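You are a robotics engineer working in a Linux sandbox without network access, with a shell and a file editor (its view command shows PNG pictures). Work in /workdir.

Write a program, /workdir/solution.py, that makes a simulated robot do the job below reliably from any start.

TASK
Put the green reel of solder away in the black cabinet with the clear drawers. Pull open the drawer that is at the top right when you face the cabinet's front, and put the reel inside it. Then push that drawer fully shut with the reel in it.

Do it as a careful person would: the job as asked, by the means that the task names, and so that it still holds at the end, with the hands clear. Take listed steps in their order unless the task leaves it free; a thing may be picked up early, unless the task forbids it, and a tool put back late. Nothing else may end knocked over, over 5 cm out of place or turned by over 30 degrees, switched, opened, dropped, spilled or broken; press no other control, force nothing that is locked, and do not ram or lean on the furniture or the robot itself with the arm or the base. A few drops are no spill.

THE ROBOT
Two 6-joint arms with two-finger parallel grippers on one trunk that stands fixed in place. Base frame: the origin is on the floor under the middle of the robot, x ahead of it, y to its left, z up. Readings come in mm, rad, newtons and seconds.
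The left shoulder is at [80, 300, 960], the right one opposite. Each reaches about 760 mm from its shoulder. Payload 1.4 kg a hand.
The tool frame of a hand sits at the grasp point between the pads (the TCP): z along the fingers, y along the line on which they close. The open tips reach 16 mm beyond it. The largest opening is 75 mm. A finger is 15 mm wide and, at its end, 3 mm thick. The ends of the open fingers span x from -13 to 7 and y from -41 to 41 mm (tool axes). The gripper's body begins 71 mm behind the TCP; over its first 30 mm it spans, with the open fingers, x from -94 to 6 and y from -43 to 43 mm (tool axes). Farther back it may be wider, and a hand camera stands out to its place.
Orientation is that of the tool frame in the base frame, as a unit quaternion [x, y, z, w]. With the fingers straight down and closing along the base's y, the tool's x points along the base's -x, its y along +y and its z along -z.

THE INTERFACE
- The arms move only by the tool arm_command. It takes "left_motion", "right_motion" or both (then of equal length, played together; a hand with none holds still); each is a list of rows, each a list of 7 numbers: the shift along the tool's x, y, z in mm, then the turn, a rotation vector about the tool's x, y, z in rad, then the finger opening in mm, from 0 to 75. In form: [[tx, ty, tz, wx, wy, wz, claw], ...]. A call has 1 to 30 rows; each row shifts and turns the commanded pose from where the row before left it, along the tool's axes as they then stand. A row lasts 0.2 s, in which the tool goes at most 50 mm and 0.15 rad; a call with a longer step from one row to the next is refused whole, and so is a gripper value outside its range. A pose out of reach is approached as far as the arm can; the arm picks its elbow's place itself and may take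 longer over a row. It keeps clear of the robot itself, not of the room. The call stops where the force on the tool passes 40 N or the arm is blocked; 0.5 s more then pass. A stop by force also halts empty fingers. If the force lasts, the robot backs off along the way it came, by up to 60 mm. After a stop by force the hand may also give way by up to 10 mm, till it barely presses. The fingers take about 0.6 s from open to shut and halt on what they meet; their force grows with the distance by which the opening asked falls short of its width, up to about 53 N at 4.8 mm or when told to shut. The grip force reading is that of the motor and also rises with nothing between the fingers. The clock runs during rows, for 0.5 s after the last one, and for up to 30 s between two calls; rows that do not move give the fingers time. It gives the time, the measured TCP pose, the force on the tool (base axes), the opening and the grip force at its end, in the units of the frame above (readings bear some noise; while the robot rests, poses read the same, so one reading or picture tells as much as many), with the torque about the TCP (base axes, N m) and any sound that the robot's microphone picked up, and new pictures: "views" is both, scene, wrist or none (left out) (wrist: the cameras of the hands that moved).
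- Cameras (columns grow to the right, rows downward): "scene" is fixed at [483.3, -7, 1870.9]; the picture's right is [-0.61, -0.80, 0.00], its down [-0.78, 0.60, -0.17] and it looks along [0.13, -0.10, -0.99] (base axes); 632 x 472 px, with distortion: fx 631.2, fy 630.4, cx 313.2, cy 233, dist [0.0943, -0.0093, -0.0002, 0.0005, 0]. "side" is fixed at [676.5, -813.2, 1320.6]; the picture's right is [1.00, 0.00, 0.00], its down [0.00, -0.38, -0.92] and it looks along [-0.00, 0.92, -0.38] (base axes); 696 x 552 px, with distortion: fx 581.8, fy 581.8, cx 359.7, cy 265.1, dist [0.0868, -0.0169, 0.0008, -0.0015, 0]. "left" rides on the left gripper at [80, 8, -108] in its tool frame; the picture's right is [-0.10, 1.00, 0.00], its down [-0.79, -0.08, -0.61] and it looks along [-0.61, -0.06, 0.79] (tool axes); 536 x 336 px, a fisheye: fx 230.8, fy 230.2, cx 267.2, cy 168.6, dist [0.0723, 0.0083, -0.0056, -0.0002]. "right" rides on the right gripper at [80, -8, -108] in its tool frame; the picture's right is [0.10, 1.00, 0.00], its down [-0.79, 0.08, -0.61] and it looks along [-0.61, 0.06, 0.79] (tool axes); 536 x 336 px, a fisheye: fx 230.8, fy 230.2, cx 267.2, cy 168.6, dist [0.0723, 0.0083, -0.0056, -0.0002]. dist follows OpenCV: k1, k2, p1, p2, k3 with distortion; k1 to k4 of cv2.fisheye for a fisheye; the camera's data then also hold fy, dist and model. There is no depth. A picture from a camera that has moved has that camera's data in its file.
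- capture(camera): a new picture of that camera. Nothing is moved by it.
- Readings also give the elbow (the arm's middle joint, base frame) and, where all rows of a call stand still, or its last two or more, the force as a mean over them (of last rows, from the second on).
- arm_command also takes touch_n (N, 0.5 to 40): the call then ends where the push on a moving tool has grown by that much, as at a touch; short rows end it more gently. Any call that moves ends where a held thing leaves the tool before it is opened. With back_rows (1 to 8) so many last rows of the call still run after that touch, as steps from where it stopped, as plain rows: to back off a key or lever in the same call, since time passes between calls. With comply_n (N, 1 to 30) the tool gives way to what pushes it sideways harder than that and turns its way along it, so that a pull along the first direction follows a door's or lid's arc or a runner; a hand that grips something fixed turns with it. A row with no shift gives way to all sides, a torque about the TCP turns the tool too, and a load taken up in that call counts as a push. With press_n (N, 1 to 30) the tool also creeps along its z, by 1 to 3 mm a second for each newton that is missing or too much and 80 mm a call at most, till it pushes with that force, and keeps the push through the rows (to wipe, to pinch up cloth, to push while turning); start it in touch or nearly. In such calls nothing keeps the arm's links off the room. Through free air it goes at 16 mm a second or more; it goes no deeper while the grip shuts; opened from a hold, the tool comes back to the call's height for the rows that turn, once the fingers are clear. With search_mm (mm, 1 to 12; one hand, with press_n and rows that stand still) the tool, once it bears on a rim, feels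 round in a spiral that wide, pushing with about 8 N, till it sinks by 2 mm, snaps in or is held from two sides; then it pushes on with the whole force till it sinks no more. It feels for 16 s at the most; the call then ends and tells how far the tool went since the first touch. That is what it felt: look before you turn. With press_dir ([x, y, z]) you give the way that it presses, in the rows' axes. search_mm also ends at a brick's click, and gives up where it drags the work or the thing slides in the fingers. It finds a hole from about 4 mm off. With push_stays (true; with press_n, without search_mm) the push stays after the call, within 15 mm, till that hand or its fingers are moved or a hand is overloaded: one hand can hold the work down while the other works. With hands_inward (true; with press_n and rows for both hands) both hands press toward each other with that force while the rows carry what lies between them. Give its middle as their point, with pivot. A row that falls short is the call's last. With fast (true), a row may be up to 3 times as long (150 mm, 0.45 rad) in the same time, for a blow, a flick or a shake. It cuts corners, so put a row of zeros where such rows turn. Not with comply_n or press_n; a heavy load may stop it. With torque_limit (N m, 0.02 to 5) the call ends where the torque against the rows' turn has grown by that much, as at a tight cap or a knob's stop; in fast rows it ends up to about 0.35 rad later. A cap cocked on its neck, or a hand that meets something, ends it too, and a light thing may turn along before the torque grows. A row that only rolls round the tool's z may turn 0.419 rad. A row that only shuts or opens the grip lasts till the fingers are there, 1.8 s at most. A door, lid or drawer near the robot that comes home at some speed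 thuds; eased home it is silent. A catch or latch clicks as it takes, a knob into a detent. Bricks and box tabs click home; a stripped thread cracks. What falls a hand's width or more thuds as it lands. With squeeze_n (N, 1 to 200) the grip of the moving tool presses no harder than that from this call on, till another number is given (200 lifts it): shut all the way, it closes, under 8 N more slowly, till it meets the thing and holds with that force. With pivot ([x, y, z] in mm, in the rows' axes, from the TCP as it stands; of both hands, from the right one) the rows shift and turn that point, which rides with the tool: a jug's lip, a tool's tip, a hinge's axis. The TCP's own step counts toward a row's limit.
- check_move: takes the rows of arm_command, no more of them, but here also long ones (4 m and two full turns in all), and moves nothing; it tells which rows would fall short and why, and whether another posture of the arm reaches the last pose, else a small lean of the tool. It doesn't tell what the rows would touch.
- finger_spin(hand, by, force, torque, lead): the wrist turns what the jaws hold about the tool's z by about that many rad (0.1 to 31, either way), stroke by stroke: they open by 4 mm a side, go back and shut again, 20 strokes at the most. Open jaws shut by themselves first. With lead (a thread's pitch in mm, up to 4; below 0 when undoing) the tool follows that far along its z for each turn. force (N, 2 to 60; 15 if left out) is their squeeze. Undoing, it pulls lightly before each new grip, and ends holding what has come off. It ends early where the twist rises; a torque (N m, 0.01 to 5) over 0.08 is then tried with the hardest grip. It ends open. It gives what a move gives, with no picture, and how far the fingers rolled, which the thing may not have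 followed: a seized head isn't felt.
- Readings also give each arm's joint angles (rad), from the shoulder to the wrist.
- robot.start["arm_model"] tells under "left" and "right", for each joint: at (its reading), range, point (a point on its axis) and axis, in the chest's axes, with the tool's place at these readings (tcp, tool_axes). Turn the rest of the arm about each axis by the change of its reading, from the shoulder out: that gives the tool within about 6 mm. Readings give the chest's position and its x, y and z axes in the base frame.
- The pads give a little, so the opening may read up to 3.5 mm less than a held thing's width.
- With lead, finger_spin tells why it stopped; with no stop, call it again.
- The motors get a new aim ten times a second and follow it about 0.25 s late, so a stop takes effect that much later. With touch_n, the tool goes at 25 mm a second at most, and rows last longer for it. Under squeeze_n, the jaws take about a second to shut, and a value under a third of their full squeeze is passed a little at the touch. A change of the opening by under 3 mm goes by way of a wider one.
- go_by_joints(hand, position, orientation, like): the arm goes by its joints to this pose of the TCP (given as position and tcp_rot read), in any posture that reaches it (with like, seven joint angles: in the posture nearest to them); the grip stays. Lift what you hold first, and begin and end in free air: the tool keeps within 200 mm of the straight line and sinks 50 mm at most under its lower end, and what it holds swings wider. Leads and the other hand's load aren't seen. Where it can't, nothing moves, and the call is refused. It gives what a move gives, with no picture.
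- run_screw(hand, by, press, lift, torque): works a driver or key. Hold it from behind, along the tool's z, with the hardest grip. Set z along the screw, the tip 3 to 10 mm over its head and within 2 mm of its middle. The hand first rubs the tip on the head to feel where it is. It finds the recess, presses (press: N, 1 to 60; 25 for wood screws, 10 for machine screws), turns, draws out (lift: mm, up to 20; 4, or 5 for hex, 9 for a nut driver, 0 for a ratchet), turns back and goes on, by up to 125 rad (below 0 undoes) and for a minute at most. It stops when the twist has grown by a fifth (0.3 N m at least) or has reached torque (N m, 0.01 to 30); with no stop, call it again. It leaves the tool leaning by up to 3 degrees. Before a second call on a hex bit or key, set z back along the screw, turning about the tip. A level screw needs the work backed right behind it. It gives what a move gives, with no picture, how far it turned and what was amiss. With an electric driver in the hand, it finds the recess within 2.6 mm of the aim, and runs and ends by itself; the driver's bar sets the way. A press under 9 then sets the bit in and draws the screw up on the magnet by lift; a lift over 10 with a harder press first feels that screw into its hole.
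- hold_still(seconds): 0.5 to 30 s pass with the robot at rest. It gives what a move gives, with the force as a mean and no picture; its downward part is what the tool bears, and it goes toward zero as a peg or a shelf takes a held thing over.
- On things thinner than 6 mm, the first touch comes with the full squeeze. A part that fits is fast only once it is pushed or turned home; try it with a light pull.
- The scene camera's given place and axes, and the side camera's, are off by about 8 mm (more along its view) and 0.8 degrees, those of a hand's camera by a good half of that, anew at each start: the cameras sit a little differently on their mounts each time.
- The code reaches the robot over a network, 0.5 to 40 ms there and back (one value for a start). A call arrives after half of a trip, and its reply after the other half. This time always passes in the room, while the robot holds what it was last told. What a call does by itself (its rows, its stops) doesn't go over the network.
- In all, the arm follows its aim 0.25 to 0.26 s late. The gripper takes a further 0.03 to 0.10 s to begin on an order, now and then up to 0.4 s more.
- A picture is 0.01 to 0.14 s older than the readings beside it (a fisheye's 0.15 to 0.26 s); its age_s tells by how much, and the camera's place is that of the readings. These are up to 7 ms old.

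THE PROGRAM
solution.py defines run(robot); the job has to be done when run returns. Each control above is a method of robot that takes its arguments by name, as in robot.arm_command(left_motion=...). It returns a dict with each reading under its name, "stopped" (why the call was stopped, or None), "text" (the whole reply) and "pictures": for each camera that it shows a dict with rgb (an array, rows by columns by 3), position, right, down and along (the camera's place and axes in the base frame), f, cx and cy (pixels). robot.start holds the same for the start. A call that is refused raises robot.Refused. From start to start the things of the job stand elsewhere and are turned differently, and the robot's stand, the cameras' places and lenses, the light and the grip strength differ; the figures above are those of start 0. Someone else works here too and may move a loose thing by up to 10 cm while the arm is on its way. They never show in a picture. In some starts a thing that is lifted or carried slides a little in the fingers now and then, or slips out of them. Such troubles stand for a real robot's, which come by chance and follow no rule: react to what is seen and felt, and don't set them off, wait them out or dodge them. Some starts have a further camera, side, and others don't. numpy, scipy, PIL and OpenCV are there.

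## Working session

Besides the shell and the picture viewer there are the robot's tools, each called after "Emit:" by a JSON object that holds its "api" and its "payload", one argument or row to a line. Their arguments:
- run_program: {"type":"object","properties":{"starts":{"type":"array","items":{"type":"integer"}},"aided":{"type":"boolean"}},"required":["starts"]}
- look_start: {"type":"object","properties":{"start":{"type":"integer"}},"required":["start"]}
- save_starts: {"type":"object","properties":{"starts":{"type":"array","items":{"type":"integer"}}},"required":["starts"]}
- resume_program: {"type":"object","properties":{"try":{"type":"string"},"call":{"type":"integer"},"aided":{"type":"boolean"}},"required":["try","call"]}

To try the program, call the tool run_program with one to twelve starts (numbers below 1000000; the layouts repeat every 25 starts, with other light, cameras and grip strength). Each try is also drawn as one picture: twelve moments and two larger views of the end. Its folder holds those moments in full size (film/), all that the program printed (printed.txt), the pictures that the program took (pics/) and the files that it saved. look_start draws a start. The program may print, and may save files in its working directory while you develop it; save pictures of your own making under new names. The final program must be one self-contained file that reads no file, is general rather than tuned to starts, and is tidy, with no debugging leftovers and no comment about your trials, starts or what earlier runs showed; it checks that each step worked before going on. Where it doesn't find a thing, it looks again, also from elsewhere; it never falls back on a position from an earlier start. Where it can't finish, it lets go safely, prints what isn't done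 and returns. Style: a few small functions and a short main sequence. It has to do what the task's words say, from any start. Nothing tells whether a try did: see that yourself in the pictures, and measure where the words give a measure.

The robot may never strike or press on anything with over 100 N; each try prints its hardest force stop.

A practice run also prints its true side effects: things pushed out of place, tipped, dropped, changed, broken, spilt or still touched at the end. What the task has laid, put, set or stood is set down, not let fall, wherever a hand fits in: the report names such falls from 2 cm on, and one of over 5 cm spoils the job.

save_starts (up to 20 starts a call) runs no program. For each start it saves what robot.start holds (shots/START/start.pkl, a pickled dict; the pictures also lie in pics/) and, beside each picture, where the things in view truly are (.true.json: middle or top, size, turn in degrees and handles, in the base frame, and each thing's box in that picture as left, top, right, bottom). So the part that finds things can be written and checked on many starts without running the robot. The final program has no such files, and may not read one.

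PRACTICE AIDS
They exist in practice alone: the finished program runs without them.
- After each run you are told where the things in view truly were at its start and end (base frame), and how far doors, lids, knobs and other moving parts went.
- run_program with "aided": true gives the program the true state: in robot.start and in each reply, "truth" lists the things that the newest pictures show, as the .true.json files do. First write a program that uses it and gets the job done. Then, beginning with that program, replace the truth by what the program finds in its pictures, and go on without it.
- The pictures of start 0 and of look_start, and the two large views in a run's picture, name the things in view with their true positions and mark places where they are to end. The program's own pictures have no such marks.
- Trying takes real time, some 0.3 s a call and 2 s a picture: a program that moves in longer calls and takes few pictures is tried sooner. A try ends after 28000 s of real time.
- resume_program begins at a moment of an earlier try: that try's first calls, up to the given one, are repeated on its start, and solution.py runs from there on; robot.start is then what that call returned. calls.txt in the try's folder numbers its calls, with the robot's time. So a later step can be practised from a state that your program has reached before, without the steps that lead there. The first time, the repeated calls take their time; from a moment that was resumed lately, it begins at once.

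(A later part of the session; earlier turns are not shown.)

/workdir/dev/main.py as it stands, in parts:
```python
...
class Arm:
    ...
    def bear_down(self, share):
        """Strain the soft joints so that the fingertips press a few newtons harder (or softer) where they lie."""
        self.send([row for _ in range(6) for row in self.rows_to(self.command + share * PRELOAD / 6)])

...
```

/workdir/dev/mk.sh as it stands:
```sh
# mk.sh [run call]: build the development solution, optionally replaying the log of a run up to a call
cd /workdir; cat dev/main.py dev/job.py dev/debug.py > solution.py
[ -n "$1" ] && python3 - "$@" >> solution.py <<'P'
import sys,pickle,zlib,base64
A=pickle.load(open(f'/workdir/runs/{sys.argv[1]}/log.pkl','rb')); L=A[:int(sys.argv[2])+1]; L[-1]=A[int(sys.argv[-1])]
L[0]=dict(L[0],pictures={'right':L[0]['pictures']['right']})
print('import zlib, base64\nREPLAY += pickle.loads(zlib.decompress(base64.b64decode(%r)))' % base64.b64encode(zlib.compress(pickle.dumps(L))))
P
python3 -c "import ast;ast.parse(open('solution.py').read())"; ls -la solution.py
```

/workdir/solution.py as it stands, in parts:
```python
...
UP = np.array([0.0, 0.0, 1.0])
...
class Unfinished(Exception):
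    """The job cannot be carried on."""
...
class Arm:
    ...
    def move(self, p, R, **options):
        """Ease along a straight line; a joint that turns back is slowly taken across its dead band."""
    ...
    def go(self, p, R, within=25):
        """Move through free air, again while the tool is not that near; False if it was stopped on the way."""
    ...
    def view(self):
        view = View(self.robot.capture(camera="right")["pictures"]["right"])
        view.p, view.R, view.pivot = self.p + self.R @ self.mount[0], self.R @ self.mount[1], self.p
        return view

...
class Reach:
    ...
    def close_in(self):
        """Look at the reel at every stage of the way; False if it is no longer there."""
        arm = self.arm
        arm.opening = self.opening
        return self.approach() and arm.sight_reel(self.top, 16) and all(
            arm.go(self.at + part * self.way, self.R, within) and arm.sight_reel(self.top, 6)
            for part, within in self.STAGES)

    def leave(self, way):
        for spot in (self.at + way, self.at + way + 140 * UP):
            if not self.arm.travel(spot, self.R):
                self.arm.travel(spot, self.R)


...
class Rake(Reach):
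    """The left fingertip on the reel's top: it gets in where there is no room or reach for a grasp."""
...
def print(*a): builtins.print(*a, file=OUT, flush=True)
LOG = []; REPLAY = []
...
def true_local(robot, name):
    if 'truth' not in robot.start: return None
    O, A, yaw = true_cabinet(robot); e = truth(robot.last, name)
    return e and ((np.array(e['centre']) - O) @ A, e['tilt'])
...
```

```bash
cd /workdir; cat dev/job.py
```

```text
# The drawer

def park(arm):
    """Take the hand out of the fixed camera's way, and give that camera's view."""
    arm.opening = 70
    arm.travel(PARKING, tool_axes(0, 50))
    return arm.scene()


def find_cabinet(arm, scene):
    """Spot the cabinet with the hand's camera; the fixed camera then gives its place and turn more exactly."""
    for y, heading in ((0, 0), (-150, -20), (100, 25), (-50, -30)):
        arm.travel(np.array([470, y, 1040]), tool_axes(heading, 50))
        view = arm.view()
        cabinet, lean = spot_cabinet(view)
        if cabinet:
            break
    else:
        raise Unfinished("the cabinet was not found")
    arm.correct(view, lean)
    scene.pivot = cabinet.origin
    shift = fit_fronts(scene, cabinet, np.array([20, 20, 20, 0.015, 0.015, 0.05]))
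    if shift is None:
        return cabinet
    arm.correct(scene, shift * [-1, -1, -1, 0, 0, -1])
    return Frame(cabinet.origin + shift[:3], cabinet.yaw + np.degrees(shift[5]))


class Drawer:
    """The top right drawer. The hand faces it to pull and push, and reaches in from the front or the side."""

    def __init__(self, arm, cabinet, scene):
        self.arm, self.cabinet, self.inward, self.scene_when_shut = arm, cabinet, cabinet.axes[:, 0], scene
        askew = arm.bearing(cabinet.origin) - cabinet.yaw
        x, y, heading, roll = (-70, 0, 3, -90) if askew < 40 else (-62, 5, 85, 90)
        self.facing = tool_axes(cabinet.yaw + np.clip(1.25 * askew, -30, 30), 90, roll)
        self.middle, self.reaching = cabinet.at(x, y, 0), tool_axes(cabinet.yaw + heading, 50)
        self.reaching_error = self.facing_error = self.line_up((x - 75, y, 80), self.reaching)
        self.shut_at = cabinet.at(-TIP, 0, TAB_Z)
        self.box_when_open = Frame(cabinet.at(-72, 0, 0), cabinet.yaw), [78, 53, 40]

    def line_up(self, spot, R):
        """Correct the pose at a spot before the cabinet, or else a little way off; gives the readings' error."""
        for aside in ([0, 0, 0], [-25, 0, 20], [-50, 25, 40], [-60, -25, 20]):
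            if self.arm.travel(self.cabinet.at(*np.add(spot, aside)), R) and self.arm.locate(self.cabinet):
                return self.arm.error
        raise Unfinished("the hand could not be lined up with the drawer")

    def face(self, x, z, within=25):
        self.arm.error = self.facing_error
        return self.arm.go(self.cabinet.at(x, 0, z), self.facing, within)

    def touch(self):
        return self.arm.feel(self.inward, self.facing, 40, give=6, touch_n=25)

    def pull(self):
        """Touch the front, pinch the tab and draw it out; True if the tab was held up to the drawer's stop."""
        arm = self.arm
        arm.opening, opened = 44, False
        self.face(-70, TAB_Z)
        if self.face(-TIP - 14, TAB_Z, within=5) and self.touch():
            self.shut_at = arm.p
            arm.grip(0, squeeze_n=200)
            if 1.5 < arm.gap < 8 and arm.move(self.shut_at - (TRAVEL - 10) * self.inward, self.facing):
                arm.feel(-self.inward, self.facing, 40, give=7)
            opened = 1.5 < arm.gap < 8 and abs((self.shut_at - arm.p) @ self.inward - TRAVEL) < 15
        self.withdraw()
        return opened

    def push(self):
        """Push the front, a fingertip on either side of the tab; True if it stops where it was when shut."""
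        arm = self.arm
        arm.opening = 44
        self.face(-TRAVEL - 65, SAFE_Z)
        self.face(-TRAVEL - 65, TAB_Z)
        self.face(-TRAVEL - 45, TAB_Z, within=5)
        arm.move(self.shut_at - 12 * self.inward, self.facing)
        shut = self.touch() and (self.shut_at - arm.p) @ self.inward < 4
        self.withdraw()
        return shut

    def withdraw(self):
        """Back away; once off the front, the fingers open wide so as not to drag the tab along."""
        self.arm.grip(54)
        self.arm.move(self.arm.p - 15 * self.inward, self.facing)
        self.arm.opening = 75
        self.face(-TRAVEL - 65, TAB_Z)
        self.face(-TRAVEL - 65, SAFE_Z)

    def open(self):
        for _ in range(3):
            self.arm.opening = 75
            self.face(-TRAVEL - 40, SAFE_Z)
            self.facing_error = self.line_up((-130, 0, 25), self.facing)
            if self.pull():
                return
            self.push()
        raise Unfinished("the drawer did not open")

    def shut(self):
        """Shut the drawer, take the hand away and give the fixed camera's view of the outcome."""
        for _ in range(3):
            pushed, scene = self.push(), park(self.arm)
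            if pushed and not self.sticks_out(scene):
                return scene
        raise Unfinished("the drawer did not shut")

    def lay_in(self):
        """Lower the held reel as far as the hand fits in, and let go only once it is inside."""
        arm = self.arm
        arm.error = self.reaching_error
        for aside in ([0, 0, 0], [0, -10, 0], [0, 10, 0], [12, 0, 0]):
            middle = self.middle + self.cabinet.axes @ aside
            R = arm.steadied(middle - self.reaching @ GRIP_POINT + 25 * UP, self.reaching)
            at = middle - R @ GRIP_POINT
            inside = (arm.travel(at + SAFE_Z * UP, R) and arm.holding and arm.move(at + 50 * UP, R) and arm.holding
                      and arm.feel(-UP, R, 65, give=15) and arm.holding
                      and self.cabinet.local(arm.p + arm.R @ GRIP_POINT)[2] < RIM_Z + 7)
            if inside or not arm.holding:
                arm.grip(59)
            arm.travel(np.r_[arm.p[:2], at[2] + SAFE_Z], R)
            if not arm.holding:
                break
        return inside

    def change(self, scene, x_from, x_to):
        """How much lighter the fixed camera sees a stretch of the drawer's way than with the drawer shut."""
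        strip = np.moveaxis(np.mgrid[x_from:x_to, -50:51, RIM_Z:RIM_Z + 1], 0, 3) @ self.cabinet.axes.T
        change = scene.log - self.scene_when_shut.log
        return sample(change, scene.pixels(self.cabinet.origin + strip[:, :, 0])) - np.median(change)

    def sticks_out(self, scene):
        """A drawer that is not shut lights up the strip before the black cabinet."""
        return np.percentile(self.change(scene, -40, 6), 95) > 0.15

    def pushed_in(self, scene):
        """No edge shows where the front of the open drawer belongs."""
        return np.ptp(np.median(self.change(scene, -132, -100), 1)) < 0.04

    def shows_reel(self, scene):
        top = spot_reel(scene, self.cabinet.origin[2] + FLOOR_Z + REEL_H)
        return top is not None and np.abs(self.cabinet.local(top) + [TRAVEL / 2, 0, 0]).max() < 45


# The reel

def reel_on_bench(view, cabinet):
    return spot_reel(view, cabinet.origin[2] + BENCH_Z + REEL_H)


def seek_reel(arm, cabinet, scene):
    """The middle of the reel's top, from the fixed camera or else from the hand's at several places; or None."""
    top = reel_on_bench(scene, cabinet)
    for x, y in ((-100, -120), (-100, 20), (-260, 20), (-260, -140)):
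        if top is None:
            over = cabinet.at(x, y, SAFE_Z)
            heading = arm.bearing(over)
            arm.travel(Frame(over, heading).at(-150, 0, 0), tool_axes(heading, 25))
            top = reel_on_bench(arm.view(), cabinet)
    return top


def obstacles(scene, cabinet):
    """Boxes round the cabinet and the bin."""
    return [(Frame(cabinet.at(80, 153, -76), cabinet.yaw), [100, 207, 120])] + spot_bin(scene, cabinet.origin[2] + BENCH_Z)


def slant(heading, back, up):
    return Frame(np.zeros(3), heading).at(-back, 0, up)


def best(reaches):
    """The reach with the most room and the steadiest arm, or None."""
    return max((reach for reach in reaches if reach.possible), key=lambda reach: reach.merit, default=None)


class Reach:
    """A pose of the hand at the top of a reel on the bench, and the slanting ways in and out."""

    def __init__(self, arm, top, boxes, lean, tilt, roll, opening, way):
        self.arm, self.top, self.boxes, self.opening, self.way = arm, top, boxes, opening, way
        self.R = tool_axes(arm.bearing(top) + lean, tilt, roll)
        self.at = top - UP + self.offset()
        self.way_out = self.find_way_out()
        room = min(self.room(way), self.room(self.way_out))
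        elbow = arm.elbow(self.at, self.R) if room > self.LEAST_ROOM else 0
        self.possible = elbow > STEADY_ELBOW - 0.05
        self.merit = (min(room, 30) + 2 * min(room, 8) + 40 * min(elbow, 0.9)
                      - 0.12 * abs(lean) - 0.3 * tilt - np.hypot(*way[:2]) / 40)

    def room(self, way):
        path = self.at + np.r_[np.linspace(0 * way, way, 10), np.linspace(way, way + 140 * UP, 6)]
        return clearance(path[:, None] + hand_points(self.opening) @ self.R.T, self.boxes)

    def approach(self):
        return self.arm.travel(self.at + self.way + 140 * UP, self.R) and self.arm.travel(self.at + self.way, self.R)

    def close_in(self):
        """Look at the reel at every stage of the way; False if it is no longer there."""
        arm = self.arm
        arm.opening = self.opening
        return self.approach() and arm.sight_reel(self.top, 16) and all(
            arm.go(self.at + part * self.way, self.R, within) and arm.sight_reel(self.top, 6)
            for part, within in self.STAGES)

    def leave(self, way):
        for spot in (self.at + way, self.at + way + 140 * UP):
            if not self.arm.travel(spot, self.R):
                self.arm.travel(spot, self.R)


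class Grasp(Reach):
    """A hold on the reel's top flange."""
    LEAST_ROOM, STAGES = 3, ((0.5, 12), (0.18, 9), (0, 7))

    @classmethod
    def plan(cls, arm, top, boxes):
        return best(cls(arm, top, boxes, lean, tilt, 0, 70, slant(arm.bearing(top) + lean, back, 135))
                    for lean in range(-40, 51, 5) for tilt, back in ((42, 70), (42, 140), (47, 110), (52, 140)))

    def offset(self):
        return -self.R @ GRIP_POINT

    def find_way_out(self):
        return max((self.way * [k, k, 1] for k in (0, 0.25, 0.5, 1)), key=lambda way: min(self.room(way), 20))

    def pick(self):
        """Grip the reel and lift it as straight as there is room for; True if it is in the hand."""
        arm = self.arm
        if self.close_in():
            if np.linalg.norm(self.at - arm.p) > 7:
                arm.move(self.at, self.R)
            arm.grip(0, squeeze_n=25)
        if arm.holding:
            self.leave(self.way_out)
        else:
            arm.grip(self.opening)
            self.leave(self.way)
        return arm.holding

    def set_down(self):
        self.approach()
        self.arm.go(self.at + 0.15 * self.way, self.R)
        self.arm.feel(-UP, self.R, 50, give=10)
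        self.arm.grip(self.opening)
        self.leave(self.way)


class Rake(Reach):
    """The left fingertip on the reel's top: it gets in where there is no room or reach for a grasp."""
    LEAST_ROOM, STAGES = -10, ((0.55, 12), (0.3, 9))
    POSES = (52, 0, 0), (57, 0, 0), (57, 30, 0), (61, 45, 0), (65, 60, 0), (65, -60, 0), (57, 0, 70), (58, -20, 70)

    @classmethod
    def plan(cls, arm, top, boxes, place):
        heading = np.degrees(np.arctan2(*(top - place)[1::-1]))
        return best(cls(arm, top, boxes, lean, *pose, slant(heading + swing, 140, 90))
                    for swing in (0, 20, 40) for lean in range(-10, 56, 5) for pose in cls.POSES)

    def offset(self):
        return self.way * [0.06, 0.06, 0] - self.R @ [5, self.opening / 2, TIP]

    def find_way_out(self):
        return self.way * [0.5, 0.5, 0]

    def draw_toward(self, place):
        """Press lightly on the reel and slide it out along the way the hand came."""
        arm, out = self.arm, self.way_out / np.linalg.norm(self.way_out)
        if not (self.close_in() and arm.go(self.at + 4 * UP, self.R, within=7)):
            return self.leave(self.way)
        slide = out * np.clip((place - self.top) @ out + 10, 35, 75)
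        arm.bear_down(1)
        arm.move(arm.p + slide, arm.R)
        arm.bear_down(-1)
        self.leave(slide + 135 * UP)


def stow_reel(arm, drawer):
    """Put the reel into the open drawer and see it lie there; False if it cannot be got at."""
    cabinet, scene = drawer.cabinet, park(arm)
    for _ in range(5):
        arm.error = drawer.reaching_error
        top = seek_reel(arm, cabinet, scene)
        grasp = top is not None and Grasp.plan(arm, top, obstacles(scene, cabinet) + [drawer.box_when_open])
        if not grasp or drawer.pushed_in(scene):
            break
        lifted = grasp.pick()
        if lifted and not drawer.pushed_in(arm.scene()):
            drawer.lay_in()
        if arm.holding:
            grasp.set_down()
        scene = park(arm)
        if lifted and drawer.shows_reel(scene):
            return True
    return False


def bring_back(arm, drawer, place):
    """While the shut drawer leaves room for the hand, slide the reel back to about its first place."""
    for _ in range(4):
        arm.error = drawer.reaching_error
        scene = park(arm)
        top, boxes = seek_reel(arm, drawer.cabinet, scene), obstacles(scene, drawer.cabinet)
        if top is None:
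            raise Unfinished("the reel was seen neither in the drawer nor on the bench")
        if np.linalg.norm(top - place) < 40 and Grasp.plan(arm, top, boxes + [drawer.box_when_open]):
            return
        rake = Rake.plan(arm, top, boxes, place)
        if not rake:
            return
        rake.draw_toward(place)


# The job

def put_reel_away(arm):
    scene = park(arm)
    cabinet = find_cabinet(arm, scene)
    place = seek_reel(arm, cabinet, scene)
    if place is None:
        raise Unfinished("the reel was not found")
    drawer = Drawer(arm, cabinet, scene)
    for _ in range(3):
        drawer.open()
        stowed = stow_reel(arm, drawer)
        scene = drawer.shut()
        if stowed and reel_on_bench(scene, cabinet) is None:
            return
        bring_back(arm, drawer, place)
    raise Unfinished("the reel could not be put into the drawer")


def run(robot):
    arm = Arm(robot)
    try:
        put_reel_away(arm)
        print("Done: the reel is in the top right drawer, and the drawer is shut.")
    except Unfinished as reason:
        park(arm)
        print(f"Not done: {reason}.")
```

```bash
cd /workdir; cat dev/debug.py; cat dev/stop_rake.py; cat dev/brief.sh; cat dev/show.py; ls runs | tail -20; ls runs/029*; ls runs/029*/pics | head -50
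```

```text
import pickle, builtins, time
OUT = open('out.txt', 'w')
def print(*a): builtins.print(*a, file=OUT, flush=True)
LOG = []; REPLAY = []
np.set_printoptions(precision=1, suppress=True, linewidth=220)
def truth(r, name):
    return next((t for t in r.get('truth', []) if t['name'] == name), None)
def true_cabinet(robot):
    t = truth(robot.start, 'top right small parts cabinet drawer')
    yaw = np.degrees(np.arctan2(-t['axis'][1], -t['axis'][0])); axes = turn(np.radians(yaw) * UP)
    return np.array(t['handles'][0]) + axes @ [10, 0, -5.5], axes, yaw
class Spy:
    def __init__(s, robot):
        s.r = robot; s.last = s.start = REPLAY[0] if REPLAY else robot.start; s.Refused = robot.Refused; LOG.append(s.start)
    def __getattr__(s, name):
        f = getattr(s.r, name)
        def call(**kw):
            if len(LOG) < len(REPLAY):
                r = REPLAY[len(LOG)]; assert r['call'] == name, (len(LOG), name)
            else: r = f(**kw)
            LOG.append(dict(r, call=name, kw=kw))
            if name != 'capture': s.last = r
            return r
        return call
def _wrap(cls, name, after):
    old = getattr(cls, name)
    def new(self, *a, **k):
        out = old(self, *a, **k); after(self, out, a, k); return out
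    setattr(cls, name, new)
def angles(R): return np.array([np.degrees(np.arctan2(R[1, 2], R[0, 2])), np.degrees(np.arccos(-R[2, 2]))])
def _send(h, ok, a, k):
    r = h.robot.last; d = truth(r, 'top right small parts cabinet drawer'); e = truth(r, 'solder reel')
    print(f' t{r["time"]:.1f}', 'p', h.p, angles(h.R).round(), f'e{np.degrees(h.joints[2]):.0f}', 'miss', h.p - getattr(h, 'goal', h.p), 'lag', np.degrees(h.command - h.joints), 'f', np.round(r['right_force']), 'gap', h.gap,
          '|', d and d['now'], e and (np.array(e['centre'], int).tolist(), e['tilt']), *[l for l in r['text'].split('\n') if 'heard' in l or 'reach' in l], r['stopped'] or '')
_wrap(Arm, 'send', _send)
_move = Arm.move
def _m(h, p, R, *a, **k):
    h.goal = p
    return _move(h, p, R, *a, **k)
Arm.move = _m
def _view(h, v, a, k): LOG[-1].update(view=(v.p, v.R), hand=(h.p, h.R), read=h.read, gap=h.gap, t=h.robot.last['time'], mount=h.mount, truth=h.robot.last.get('truth'))
_wrap(Arm, 'view', _view)
def _fix(name):
    def f(h, out, a, k):
        first = (a[0].origin, a[0].yaw) if name == 'locate' else a[0]
        LOG[-1].update(kind=name, args=(first, 0), after=(h.p + h.R @ h.mount[0], h.R @ h.mount[1]))
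        print(name, len(LOG) - 1, bool(out), round(FITS[-1][1], 2), max(round(f[1], 2) for f in FITS[-6:]), 'shift', h.p - LOG[-1]['hand'][0], 'offset', h.error[0], 'twist', np.degrees(Rotation.from_matrix(h.error[1]).as_rotvec()), 'p', h.p)
    return f
_wrap(Arm, 'locate', _fix('locate')); _wrap(Arm, 'sight_reel', _fix('reel'))
_run = run
def run(robot):
    try: _run(Spy(robot))
    finally: pickle.dump(LOG, open('log.pkl', 'wb'))
def true_local(robot, name):
    if 'truth' not in robot.start: return None
    O, A, yaw = true_cabinet(robot); e = truth(robot.last, name)
    return e and ((np.array(e['centre']) - O) @ A, e['tilt'])
FITS = []
_fe = fit_edges
def fit_edges(*a):
    FITS.append(_fe(*a)); return FITS[-1]

def _wrapf(name, after):
    old = globals()[name]
    def new(*a, **k):
        out = old(*a, **k); after(out, a); return out
    globals()[name] = new
CAB = []
def _cab(c, a):
    CAB.append(c); print('CABINET', c.origin, round(c.yaw, 1), 'truth' in a[0].robot.start and true_cabinet(a[0].robot)[::2], a[0].error[0], np.degrees(Rotation.from_matrix(a[0].error[1]).as_rotvec()), [round(float(f[1]), 2) for f in FITS[-12:]])
_wrapf('find_cabinet', _cab)
_wrapf('seek_reel', lambda top, a: print('FOUND', top is not None and a[1].local(top), 'true', true_local(a[0].robot, 'solder reel')))
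_wrapf('best', lambda g, a: print('PLAN', g and (type(g).__name__, angles(g.R), round(np.degrees(np.arctan2(g.R[2, 1], -g.R[2, 0]))), g.opening, g.way, round(g.room(g.way)), round(g.room(g.way_out)), round(np.degrees(g.arm.elbow(g.at, g.R))))))
_wrap(Rake, 'draw_toward', lambda d, ok, a, k: print('RAKED', true_local(d.arm.robot, 'solder reel')))
_wrapf('stow_reel', lambda ok, a: print('STOWED', ok, true_local(a[0].robot, 'solder reel')))
_wrap(Drawer, 'pull', lambda d, ok, a, k: print('PULLED', ok, 'touch', d.cabinet.local(d.shut_at)))
_wrap(Drawer, 'push', lambda d, ok, a, k: print('PUSHED', ok))
_wrap(Drawer, 'lay_in', lambda d, ok, a, k: print('LAID', ok))
_wrap(Drawer, 'shows_reel', lambda d, ok, a, k: ok and print('SHOWS', ok))
_wrap(Grasp, 'pick', lambda d, ok, a, k: print('PICKED', ok))
_wrap(Arm, 'feel', lambda h, ok, a, k: print('FELT', ok, CAB[0].local(h.p + h.R @ GRIP_POINT), angles(h.R), f'e{np.degrees(h.joints[2]):.0f}', h.holding and true_local(h.robot, 'solder reel')))
_wrap(Drawer, 'sticks_out', lambda d, ok, a, k: print('STICKS', ok))
_wrap(Drawer, 'pushed_in', lambda d, ok, a, k: print('PUSHEDIN', ok, round(float(np.ptp(np.median(d.change(a[0], -132, -100), 1))), 3)))
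_wrap(Arm, 'bear_down', lambda d, ok, a, k: print('BORE', a))
def _halt(*a): raise Unfinished('halted')
_wrapf('bring_back', _halt)
for d in runs/$1_*; do echo "== $d"; grep -E "${2:-^[A-Z]|False|heard|stop}" $d/out.txt | cut -c1-${3:-200}; done
import sys,pickle,json
exec(open('/workdir/dev/main.py').read())
from PIL import Image
def load(run): return pickle.load(open(f'/workdir/runs/{run}/log.pkl','rb'))
def draw(r,scale=1.0,gamma=.8):
    pic=list(r['pictures'].values())[0]; v=View(pic)
    im=cv2.resize((255*(v.rgb/255)**gamma).astype('uint8'),None,fx=scale,fy=scale,interpolation=cv2.INTER_CUBIC)
    if 'after' in r:
        v.p,v.R=r['after']
        if r['kind']=='locate':
            P=fronts_outline(Frame(*r['args'][0]))[0]
        else: P=reel_outline(r['args'][0],v.p)[0]
        for u in v.pixels(P): cv2.circle(im,tuple(((u+.5)*scale).astype(int).tolist()),1,(255,0,0),-1)
    return im[::-1,::-1] if pic['model']=='fisheye' else im
def sheet(ims,cols):
    h=max(i.shape[0] for i in ims); w=max(i.shape[1] for i in ims); W=np.zeros((h*-(-len(ims)//cols),w*cols,3),'uint8')
    for k,i in enumerate(ims): W[k//cols*h:k//cols*h+i.shape[0],k%cols*w:k%cols*w+i.shape[1]]=i
    Image.fromarray(W).save('/workdir/pics/z.png')
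if __name__=='__main__':
    ims=[]
    for a in sys.argv[3:]:
        run,idx=a.split(':'); L=load(run)
        ims+=[draw(L[int(i)],float(sys.argv[2])) for i in idx.split(',')]
    sheet(ims,int(sys.argv[1]))
022_start26
022_start36
023_start10
023_start13
023_start14
023_start15
023_start36
024_start0
024_start1
024_start13
024_start17
024_start18
024_start19
024_start21
024_start24
025_start24
026_start24
027_start13
028_start13
029_start13
calls.txt
film
film.png
log.pkl
out.txt
pics
printed.txt
solution.py
088_scene.json
088_scene.png
092_right.json
092_right.png
094_right.json
094_right.png
096_right.json
096_right.png
106_scene.json
106_scene.png
110_right.json
110_right.png
112_right.json
112_right.png
114_right.json
114_right.png
124_scene.json
124_scene.png
127_right.json
127_right.png
130_right.json
130_right.png
132_right.json
132_right.png
141_scene.json
141_scene.png
144_right.json
144_right.png
147_right.json
147_right.png
149_right.json
149_right.png
158_scene.json
158_scene.png
```

```bash
cd /workdir; grep -n -E '^(FOUND|PLAN|RAKED|BORE|reel)' runs/029_start13/out.txt | tail -32 | cut -c1-220; awk '/PLAN.*Rake/{c++} c==1' runs/029_start13/out.txt | cut -c1-230 | head -24
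```

```text
53:FOUND [ -46.9  -52.  -167.5] true (array([ -46. ,  -52. , -181.5]), 0)
54:PLAN ('Rake', array([13.9, 57. ]), 0, 70, array([ -31.8, -136.3,   90. ]), 14, 14, 42)
57:reel 53 True 0.91 0.91 shift [-10.2 -13.7  17.4] offset [-27.3 -13.8  34.7] twist [-4.5 -1.8 -0. ] p [ 682.7 -328.9  893.1]
59:reel 55 True 0.93 0.93 shift [-0.2 -4.4 -9.9] offset [-27.5 -18.2  24.8] twist [-3.1 -1.3 -0. ] p [ 707.5 -259.1  823.6]
61:reel 57 True 0.82 0.93 shift [ 1.7  2.5 -4.7] offset [-25.8 -15.7  20.1] twist [-2.  -2.2 -0.1] p [ 716.5 -218.4  807.9]
64:BORE (1,)
67:BORE (-1,)
70:RAKED (array([ -46. ,  -52. , -181.5]), 0)
72:FOUND [ -46.9  -52.  -167.5] true (array([ -46. ,  -52. , -181.5]), 0)
73:PLAN ('Rake', array([13.9, 57. ]), 0, 70, array([ -31.8, -136.3,   90. ]), 14, 14, 42)
76:reel 68 True 0.93 0.93 shift [-10.2 -13.4  20.6] offset [-27.3 -13.5  37.9] twist [-5.3 -1.5  0. ] p [ 682.9 -329.2  895.7]
78:reel 70 True 0.89 0.93 shift [  0.4  -4.5 -14.3] offset [-26.9 -18.   23.6] twist [-2.8 -1.5 -0. ] p [ 707.7 -259.6  820.4]
80:reel 72 True 0.84 0.93 shift [ 0.8  2.8 -2.5] offset [-26.1 -15.2  21.2] twist [-2.3 -1.8 -0. ] p [ 715.7 -216.7  810.5]
83:BORE (1,)
86:BORE (-1,)
89:RAKED (array([ -46. ,  -52. , -181.5]), 0)
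91:FOUND [ -46.9  -52.  -167.5] true (array([ -46. ,  -52. , -181.5]), 0)
92:PLAN ('Rake', array([13.9, 57. ]), 0, 70, array([ -31.8, -136.3,   90. ]), 14, 14, 42)
95:reel 83 True 0.93 0.93 shift [ -9.4 -13.5  20.4] offset [-26.5 -13.5  37.7] twist [-5.  -1.3  0. ] p [ 683.7 -329.5  897.1]
97:reel 85 True 0.93 0.93 shift [ -1.2  -4.8 -13. ] offset [-27.7 -18.4  24.8] twist [-3.  -1.1  0. ] p [ 706.2 -260.9  821.2]
99:reel 87 True 0.86 0.93 shift [ 1.4  2.9 -4. ] offset [-26.3 -15.4  20.8] twist [-2.2 -2.  -0. ] p [ 715.6 -216.1  807.3]
102:BORE (1,)
105:BORE (-1,)
108:RAKED (array([ -46. ,  -52. , -181.5]), 0)
110:FOUND [ -46.9  -52.  -167.5] true (array([ -46. ,  -52. , -181.5]), 0)
111:PLAN ('Rake', array([13.9, 57. ]), 0, 70, array([ -31.8, -136.3,   90. ]), 14, 14, 42)
114:reel 98 True 0.91 0.93 shift [ -9.7 -13.7  17.4] offset [-26.8 -13.7  34.8] twist [-4.4 -1.7  0. ] p [ 684.  -328.7  894.1]
116:reel 100 True 0.93 0.93 shift [ -0.2  -4.2 -11.3] offset [-27.1 -18.   23.5] twist [-2.6 -1.7 -0. ] p [ 707.5 -259.9  823.7]
118:reel 102 True 0.89 0.93 shift [ 1.4  3.1 -3.5] offset [-25.6 -14.9  20. ] twist [-1.8 -2.1 -0.1] p [ 715.5 -216.5  807.3]
121:BORE (1,)
124:BORE (-1,)
127:RAKED (array([ -46. ,  -52. , -181.5]), 0)
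PLAN ('Rake', array([13.9, 57. ]), 0, 70, array([ -31.8, -136.3,   90. ]), 14, 14, 42)
 t209.8 p [ 693.2 -321.  1013.3] [15. 59.] e40 miss [ 0.9 -4.9 -1.6] lag [ 0.6 -1.4  3.7 -2.8  0.8  0.5] f [-6.  0. -2.] gap 69.8 | -0.0 ([741, -125, 754], 0) 
 t214.2 p [ 692.9 -315.2  875.8] [14. 57.] e63 miss [0.6 0.9 0.9] lag [ 0.2  0.5  0.8 -0.3  0.9 -0.1] f [ 0. -2.  2.] gap 69.8 | -0.0 ([741, -125, 754], 0) 
reel 53 True 0.91 0.91 shift [-10.2 -13.7  17.4] offset [-27.3 -13.8  34.7] twist [-4.5 -1.8 -0. ] p [ 682.7 -328.9  893.1]
 t218.3 p [ 707.7 -254.7  833.5] [14. 57.] e53 miss [ 1.1  0.  -0.8] lag [ 0.1  0.5  0.4 -1.  -0.   0.5] f [-8. -1.  1.] gap 69.8 | -0.0 ([741, -125, 754], 0) 
reel 55 True 0.93 0.93 shift [-0.2 -4.4 -9.9] offset [-27.5 -18.2  24.8] twist [-3.1 -1.3 -0. ] p [ 707.5 -259.1  823.6]
 t221.8 p [ 714.8 -220.9  812.6] [14. 57.] e47 miss [ 0.3 -0.3  0.8] lag [ 0.1  0.6 -0.2  0.1  0.2 -0.2] f [-8. -1.  2.] gap 69.8 | -0.0 ([741, -125, 754], 0) 
reel 57 True 0.82 0.93 shift [ 1.7  2.5 -4.7] offset [-25.8 -15.7  20.1] twist [-2.  -2.2 -0.1] p [ 716.5 -218.4  807.9]
 t225.3 p [ 727.3 -179.8  794. ] [14. 58.] e27 miss [ 3.2 -0.   5.1] lag [ 0.1  0.2  1.4 -0.2  0.3  0. ] f [4. 0. 2.] gap 69.8 | -0.0 ([741, -125, 754], 0) 
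 t227.0 p [ 725.9 -178.7  788.2] [14. 58.] e30 miss [ 1.8  1.1 -0.7] lag [ 0.   2.4 -1.1  4.7  0.1 -0.6] f [-2. -0.  4.] gap 69.8 | -0.0 ([741, -125, 754], 0) 
BORE (1,)
 t230.8 p [ 694.6 -238.4  765.5] [17. 54.] e53 miss [-14.3  13.3 -22.7] lag [-0.9 -0.8 -0.   1.8  1.2 -0.5] f [ 6.  2. -2.] gap 69.7 | -0.0 ([741, -125, 754], 0) 
 t232.7 p [ 703.9 -249.8  779.6] [15. 56.] e52 miss [-5.   1.9 -8.6] lag [-0.3 -1.3 -0.4 -0.7 -0.1 -0.1] f [ 9.  0. -4.] gap 69.8 | -0.0 ([741, -125, 754], 0) 
BORE (-1,)
 t237.3 p [ 708.7 -253.8  922.8] [14. 57.] e43 miss [ 1.7 -1.   2.9] lag [-0.3 -1.4 -0.8  0.1 -0.  -0.2] f [ 1.  0. -2.] gap 69.8 | -0.0 ([741, -125, 754], 0) 
 t242.3 p [ 706.3 -253.3 1064.8] [13. 69.] e42 miss [-0.7 -0.5  4.9] lag [-0.2 -0.2 -0.5  0.4 -0.5  0.2] f [14.  2.  2.] gap 69.8 | -0.0 ([741, -125, 754], 0) 
RAKED (array([ -46. ,  -52. , -181.5]), 0)
 t248.3 p [ 429.1 -399.7 1042.7] [ 0. 51.] e109 miss [-0.9  0.3 -2.3] lag [ 0.1 -0.3 -0.6  1.6  0.3 -0.1] f [2. 0. 1.] gap 69.8 | -0.0 ([741, -125, 754], 0) 
FOUND [ -46.9  -52.  -167.5] true (array([ -46. ,  -52. , -181.5]), 0)
```

View /workdir/runs/029_start13/film.png

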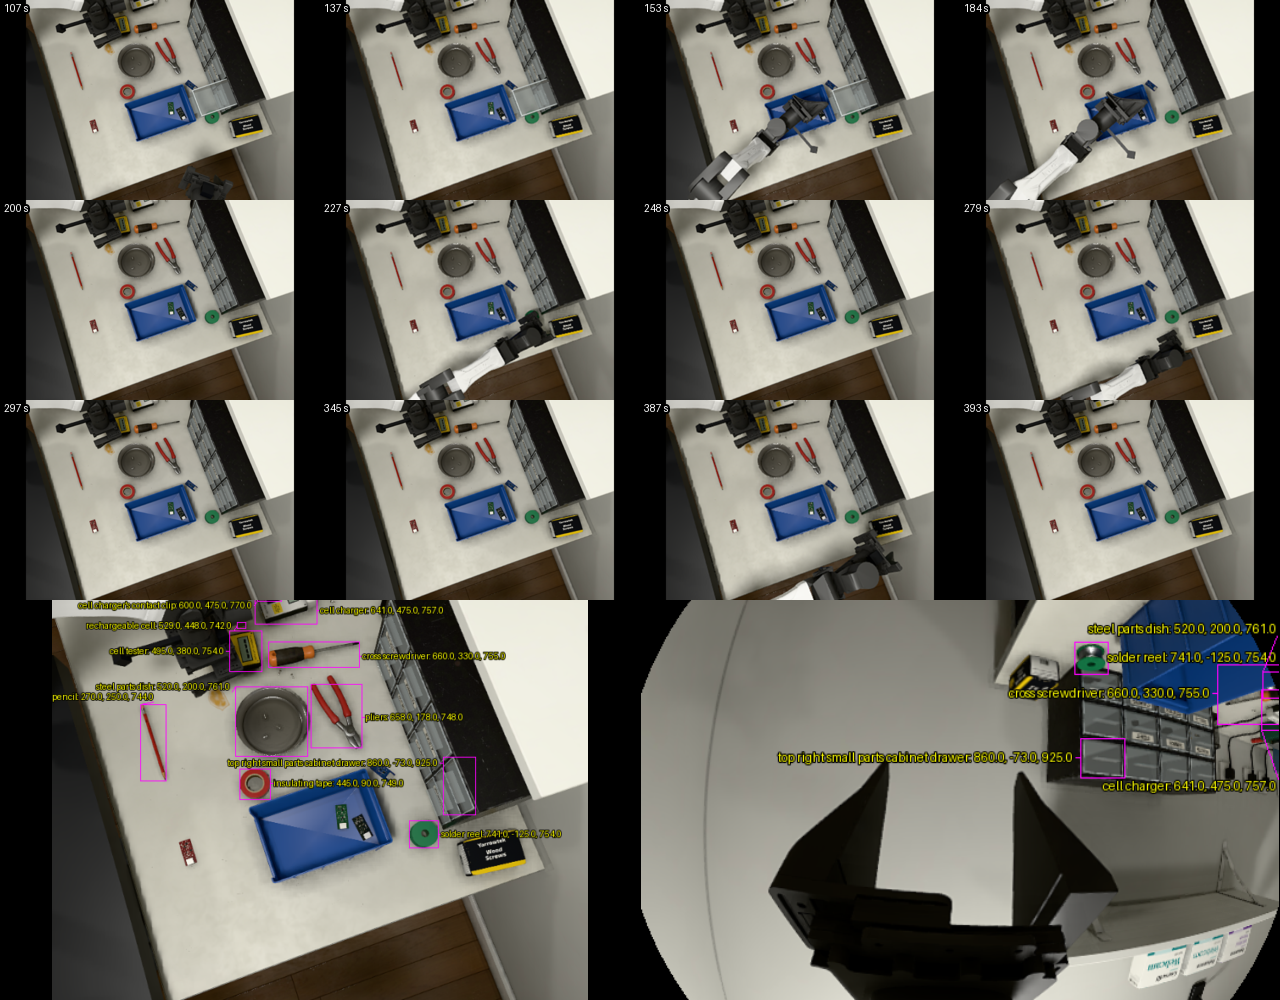

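```bash
cd /workdir; cat > dev/exp_rake.py <<'E'
SHARES = [2.5, 2.5, 3.5, 3.5]
def _draw(self, place):
    arm, out = self.arm, self.way_out / np.linalg.norm(self.way_out)
    if not (self.close_in() and arm.go(self.at + 4 * UP, self.R, within=7)):
        return self.leave(self.way)
    slide = out * np.clip((place - self.top) @ out + 10, 35, 75)
    share = SHARES.pop(0)
    arm.view(); print('PIC', len(LOG) - 1)
    arm.bear_down(share)
    arm.view(); print('PIC', len(LOG) - 1)
    arm.move(arm.p + slide / 3, arm.R)
    arm.view(); print('PIC', len(LOG) - 1)
    arm.move(arm.p + slide * 2 / 3, arm.R)
    arm.view(); print('PIC', len(LOG) - 1)
    arm.bear_down(-share)
    self.leave(slide + 135 * UP)
    print('RAKED', true_local(arm.robot, 'solder reel'))
    if len(SHARES) == 2: raise Unfinished('halt')
Rake.draw_toward = _draw
E
sh dev/mk.sh 028_start13 49 49 && cat dev/stop_rake.py dev/exp_rake.py >> solution.py; cat dev/stop_rake.py
```

```text
-rw-r--r-- 1 agent agent 3714377 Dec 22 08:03 solution.py
def _halt(*a): raise Unfinished('halted')
_wrapf('bring_back', _halt)
```

Emit:
{"api": "resume_program", "payload": {
  "try": "028_start13",
  "call": 61,
  "aided": true
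}}

```text
start 13: the program ran to its end; ended at 303 s after 42 calls; force stops 0; side effects: none; picture: runs/030_start13/film.png
truly, at the start (base frame, mm): top right small parts cabinet drawer middle [860.0, -73.0, 925.0], slid to 0.0 (shut 0.0, open 125.0); solder reel middle [669.0, -181.0, 754.0], turned 168.0 degrees; top right small parts cabinet drawer inside top [862.0, -73.0, 906.0], turned -90.0 degrees; tester's TEST key middle [474.0, 357.0, 764.0], slid to -0.0 (shut 0.0, open 2.0); cell tester's contact clip middle [465.0, 383.0, 770.0], turned to -0.0 degrees (shut 0.0, open 100.0); cell tester middle [495.0, 380.0, 754.0], turned -96.0 degrees; pencil middle [270.0, 250.0, 744.0], turned -90.0 degrees; steel parts dish middle [520.0, 200.0, 761.0], turned -90.0 degrees; rechargeable cell middle [488.0, 475.0, 742.0], turned -66.0 degrees; rechargeable cell middle [529.0, 448.0, 742.0], turned -116.0 degrees; insulating tape middle [445.0, 90.0, 749.0], turned -90.0 degrees; small circuit board middle [450.0, 520.0, 744.0], turned -83.0 degrees; cross screwdriver middle [660.0, 330.0, 755.0], turned -6.0 degrees; cell charger's contact clip middle [600.0, 475.0, 770.0], turned to -0.0 degrees (shut 0.0, open 100.0); small circuit board middle [542.0, 518.0, 744.0], turned -89.0 degrees; pliers middle [658.0, 178.0, 748.0], turned -81.0 degrees
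truly, at the end (base frame, mm): top right small parts cabinet drawer middle [860.0, -73.0, 925.0], slid to -0.0 (shut 0.0, open 125.0); solder reel middle [738.0, -132.0, 754.0], turned 173.0 degrees; top right small parts cabinet drawer inside top [862.0, -73.0, 906.0], turned -90.0 degrees; tester's TEST key middle [474.0, 357.0, 764.0], slid to -0.0 (shut 0.0, open 2.0); cell tester's contact clip middle [465.0, 383.0, 770.0], turned to -0.0 degrees (shut 0.0, open 100.0); cell tester middle [495.0, 380.0, 754.0], turned -96.0 degrees; pencil middle [270.0, 250.0, 744.0], turned -90.0 degrees; steel parts dish middle [520.0, 200.0, 761.0], turned -90.0 degrees; rechargeable cell middle [488.0, 475.0, 742.0], turned -66.0 degrees; rechargeable cell middle [529.0, 448.0, 742.0], turned -116.0 degrees; insulating tape middle [445.0, 90.0, 749.0], turned -90.0 degrees; small circuit board middle [450.0, 520.0, 744.0], turned -83.0 degrees; cross screwdriver middle [660.0, 330.0, 755.0], turned -6.0 degrees; cell charger's contact clip middle [600.0, 475.0, 770.0], turned to -0.0 degrees (shut 0.0, open 100.0); small circuit board middle [542.0, 518.0, 744.0], turned -89.0 degrees; pliers middle [658.0, 178.0, 748.0], turned -81.0 degrees
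truly, parts that move: top right small parts cabinet drawer slides from 0 (shut) to 125 (open) mm: 0 at the start, 0 to 0 on the way, -0 at the end; tester's TEST key slides from 0 (shut) to 2 (open) mm: -0 at the start, -0 to -0 on the way, -0 at the end; cell tester's contact clip turns from 0 (shut) to 100 (open) degrees: -0 at the start, -0 to -0 on the way, -0 at the end; cell charger's contact clip turns from 0 (shut) to 100 (open) degrees: -0 at the start, -0 to -0 on the way, -0 at the end; middle right small parts cabinet drawer slides from 0 (shut) to 125 (open) mm: 0 at the start, 0 to 0 on the way, 0 at the end; bottom right small parts cabinet drawer slides from 0 (shut) to 125 (open) mm: 0 at the start, 0 to 0 on the way, 0 at the end
```

```bash
cd /workdir; awk '/PLAN.*Rake/{c++} c>=1' runs/030_start13/out.txt | cut -c1-230 | grep -v '^reel' | head -40; P=$(grep PIC runs/030_start13/out.txt | head -4 | awk '{print $2}' | paste -sd,); python3 dev/show.py 2 1.2 030_start13:$P
```

```text
PLAN ('Rake', array([13.9, 57. ]), 0, 70, array([ -31.8, -136.3,   90. ]), 14, 14, 42)
 t209.9 p [ 692.7 -320.5 1012.7] [15. 59.] e39 miss [ 0.4 -4.4 -2.2] lag [ 0.6 -1.5  4.1 -3.2  0.9  0.4] f [-8.  0. -2.] gap 69.8 | -0.0 ([741, -125, 754], 0) 
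 t214.3 p [ 694.3 -316.   876.2] [14. 58.] e63 miss [2.  0.1 1.3] lag [ 0.3  0.5  0.6  0.3  0.8 -0.1] f [ 0. -2.  2.] gap 69.8 | -0.0 ([741, -125, 754], 0) 
 t218.4 p [ 707.4 -255.1  834.1] [13. 57.] e53 miss [ 0.8 -0.4 -0.3] lag [ 0.1  0.3  0.5 -0.8 -0.2  0.5] f [-6. -1.  1.] gap 69.8 | -0.0 ([741, -125, 754], 0) 
 t221.7 p [ 713.6 -220.2  810.3] [14. 57.] e47 miss [-1.   0.4 -1.6] lag [ 0.2  0.6 -0.4  0.2  0.5  0.1] f [-9. -1.  2.] gap 69.8 | -0.0 ([741, -125, 754], 0) 
 t225.2 p [ 728.  -179.8  797.7] [14. 58.] e28 miss [ 3.9 -0.   8.8] lag [ 0.1  1.   0.6  0.3  0.1 -0.2] f [5. 0. 1.] gap 69.8 | -0.0 ([741, -125, 754], 0) 
 t227.8 p [ 725.7 -179.   787.9] [14. 58.] e30 miss [ 1.6  0.8 -1. ] lag [ 0.   0.6 -0.1  1.2 -0.2 -0.3] f [-3. -1.  3.] gap 69.8 | -0.0 ([741, -125, 754], 0) 
PIC 60
 t230.1 p [ 728.  -174.7  787. ] [15. 59.] e32 miss [ 3.9  5.1 -1.9] lag [0. 0. 0. 0. 0. 0.] f [ 8.  1. -1.] gap 69.8 | -0.0 ([741, -125, 754], 0) stopped in row 6 (right hand): the arm was blocked (hand on something outside); the
BORE (2.5,)
PIC 62
 t233.1 p [ 719.8 -198.1  787.7] [15. 59.] e42 miss [-2.5  0.9  0.7] lag [-0.2 -0.5  0.8 -1.7 -0.3  0.2] f [ 8.  2. -2.] gap 69.8 | -0.0 ([740, -127, 754], 0) 
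PIC 64
 t236.5 p [ 703.3 -247.4  781. ] [15. 57.] e55 miss [-5.1 -0.6 -6.7] lag [-0.3 -0.5  0.2 -2.6 -0.5  0.3] f [ 4.  1. -1.] gap 69.8 | -0.0 ([740, -128, 754], 0) 
PIC 66
 t238.3 p [ 742.9 -245.6  856.3] [14. 69.] e50 miss [34.5  1.2 68.6] lag [-0.2 -1.4  1.1 -3.6 -0.3  0.3] f [ 0.  1. -0.] gap 69.8 | -0.0 ([740, -128, 754], 0) 
BORE (-2.5,)
 t242.3 p [ 713.6 -252.   923.9] [14. 58.] e39 miss [6.6 0.8 4. ] lag [-0.3 -3.1  3.5 -3.4 -0.2  0.3] f [ 1. -0. -3.] gap 69.8 | -0.0 ([740, -128, 754], 0) 
 t247.0 p [ 706.6 -252.5 1065.8] [14. 69.] e38 miss [-0.4  0.3  5.9] lag [-0.1 -1.   1.3 -0.9 -0.3  0.5] f [ 0.  0. -1.] gap 69.8 | -0.0 ([740, -128, 754], 0) 
RAKED (array([ -47. ,  -55. , -181.5]), 0)
 t253.1 p [ 429.8 -398.1 1043. ] [ 1. 50.] e109 miss [-0.2  1.9 -2. ] lag [-0.1 -0.6 -0.2  1.1  0.4 -0.6] f [ 4. -1.  0.] gap 69.8 | -0.0 ([740, -128, 754], 0) 
FOUND [ -49.8  -55.  -167.5] true (array([ -47. ,  -55. , -181.5]), 0)
PLAN ('Rake', array([ 8.7, 57. ]), 0, 70, array([ -32.8, -136.1,   90. ]), 11, 11, 48)
 t262.7 p [ 684.  -322.9 1014.2] [ 8. 57.] e43 miss [-1.  -4.4 -0.7] lag [ 0.4  0.8 -0.5  0.2 -0.3  0.4] f [-11.  -0.  -2.] gap 69.8 | -0.0 ([740, -128, 754], 0) 
 t267.1 p [ 686.4 -317.4  874.7] [ 9. 57.] e68 miss [ 1.4  1.1 -0.2] lag [-0.   0.5  0.8 -0.5 -0.   0.2] f [-2. -1.  2.] gap 69.8 | -0.0 ([740, -128, 754], 0) 
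 t271.3 p [ 702.1 -257.2  839. ] [ 9. 58.] e59 miss [2.4 0.1 4.7] lag [ 0.1  1.  -0.3 -0.2 -0.   0. ] f [-6. -1.  2.] gap 69.8 | -0.0 ([740, -128, 754], 0) 
 t274.8 p [ 706.3 -223.8  808.8] [ 9. 57.] e51 miss [-1.7 -0.6 -3.1] lag [ 0.3  0.5 -0.3  0.1  0.9  0. ] f [-2.  0. -1.] gap 69.8 | -0.0 ([740, -128, 754], 0) 
 t278.3 p [ 717.6 -181.8  788.7] [ 8. 57.] e38 miss [-0.2  0.6 -0.1] lag [-0.1  0.7 -0.2  0.2 -0.1  0.1] f [-11.  -2.   4.] gap 69.8 | -0.0 ([740, -128, 754], 0) 
PIC 80
 t280.6 p [ 720.  -179.5  788. ] [ 9. 58.] e39 miss [ 2.2  2.9 -0.8] lag [0. 0. 0. 0. 0. 0.] f [ 7.  1. -1.] gap 69.8 | -0.0 ([740, -128, 754], 0) stopped in row 6 (right hand): the arm was blocked (hand on something outside); the
BORE (2.5,)
PIC 82
 t283.6 p [ 712.2 -201.9  787.9] [ 9. 58.] e48 miss [-2.   1.9 -0.1] lag [-0.2 -0.4  0.1 -0.8 -0.3 -0.3] f [ 8.  2. -2.] gap 69.8 | -0.0 ([739, -130, 754], 0) 
PIC 84
 t287.0 p [ 697.2 -251.5  781.9] [ 9. 57.] e59 miss [-3.3 -1.  -6. ] lag [-0.3 -0.8  0.4 -1.8 -0.4 -0.3] f [ 7.  1. -2.] gap 69.8 | -0.0 ([738, -132, 754], 0) 
PIC 86
 t288.9 p [ 736.9 -249.6  859.4] [ 9. 69.] e56 miss [36.4  0.9 71.5] lag [-0.1 -1.1  0.4 -2.2 -0.1  0.2] f [11.  2. -4.] gap 69.8 | -0.0 ([738, -132, 754], 0) 
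BORE (-2.5,)
 t292.7 p [ 705.3 -253.1  926. ] [ 9. 58.] e48 miss [5.1 2.2 6.2] lag [-0.4 -2.   1.6 -1.7 -0.2  0. ] f [ 1.  1. -2.] gap 69.8 | -0.0 ([738, -132, 754], 0) 
 t297.2 p [ 699.8 -255.5 1061.2] [ 9. 67.] e42 miss [-0.4 -0.2  1.4] lag [-0.1 -1.   0.6 -0.5 -0.2  0.4] f [ 1.  0. -1.] gap 69.8 | -0.0 ([738, -132, 754], 0) 
```

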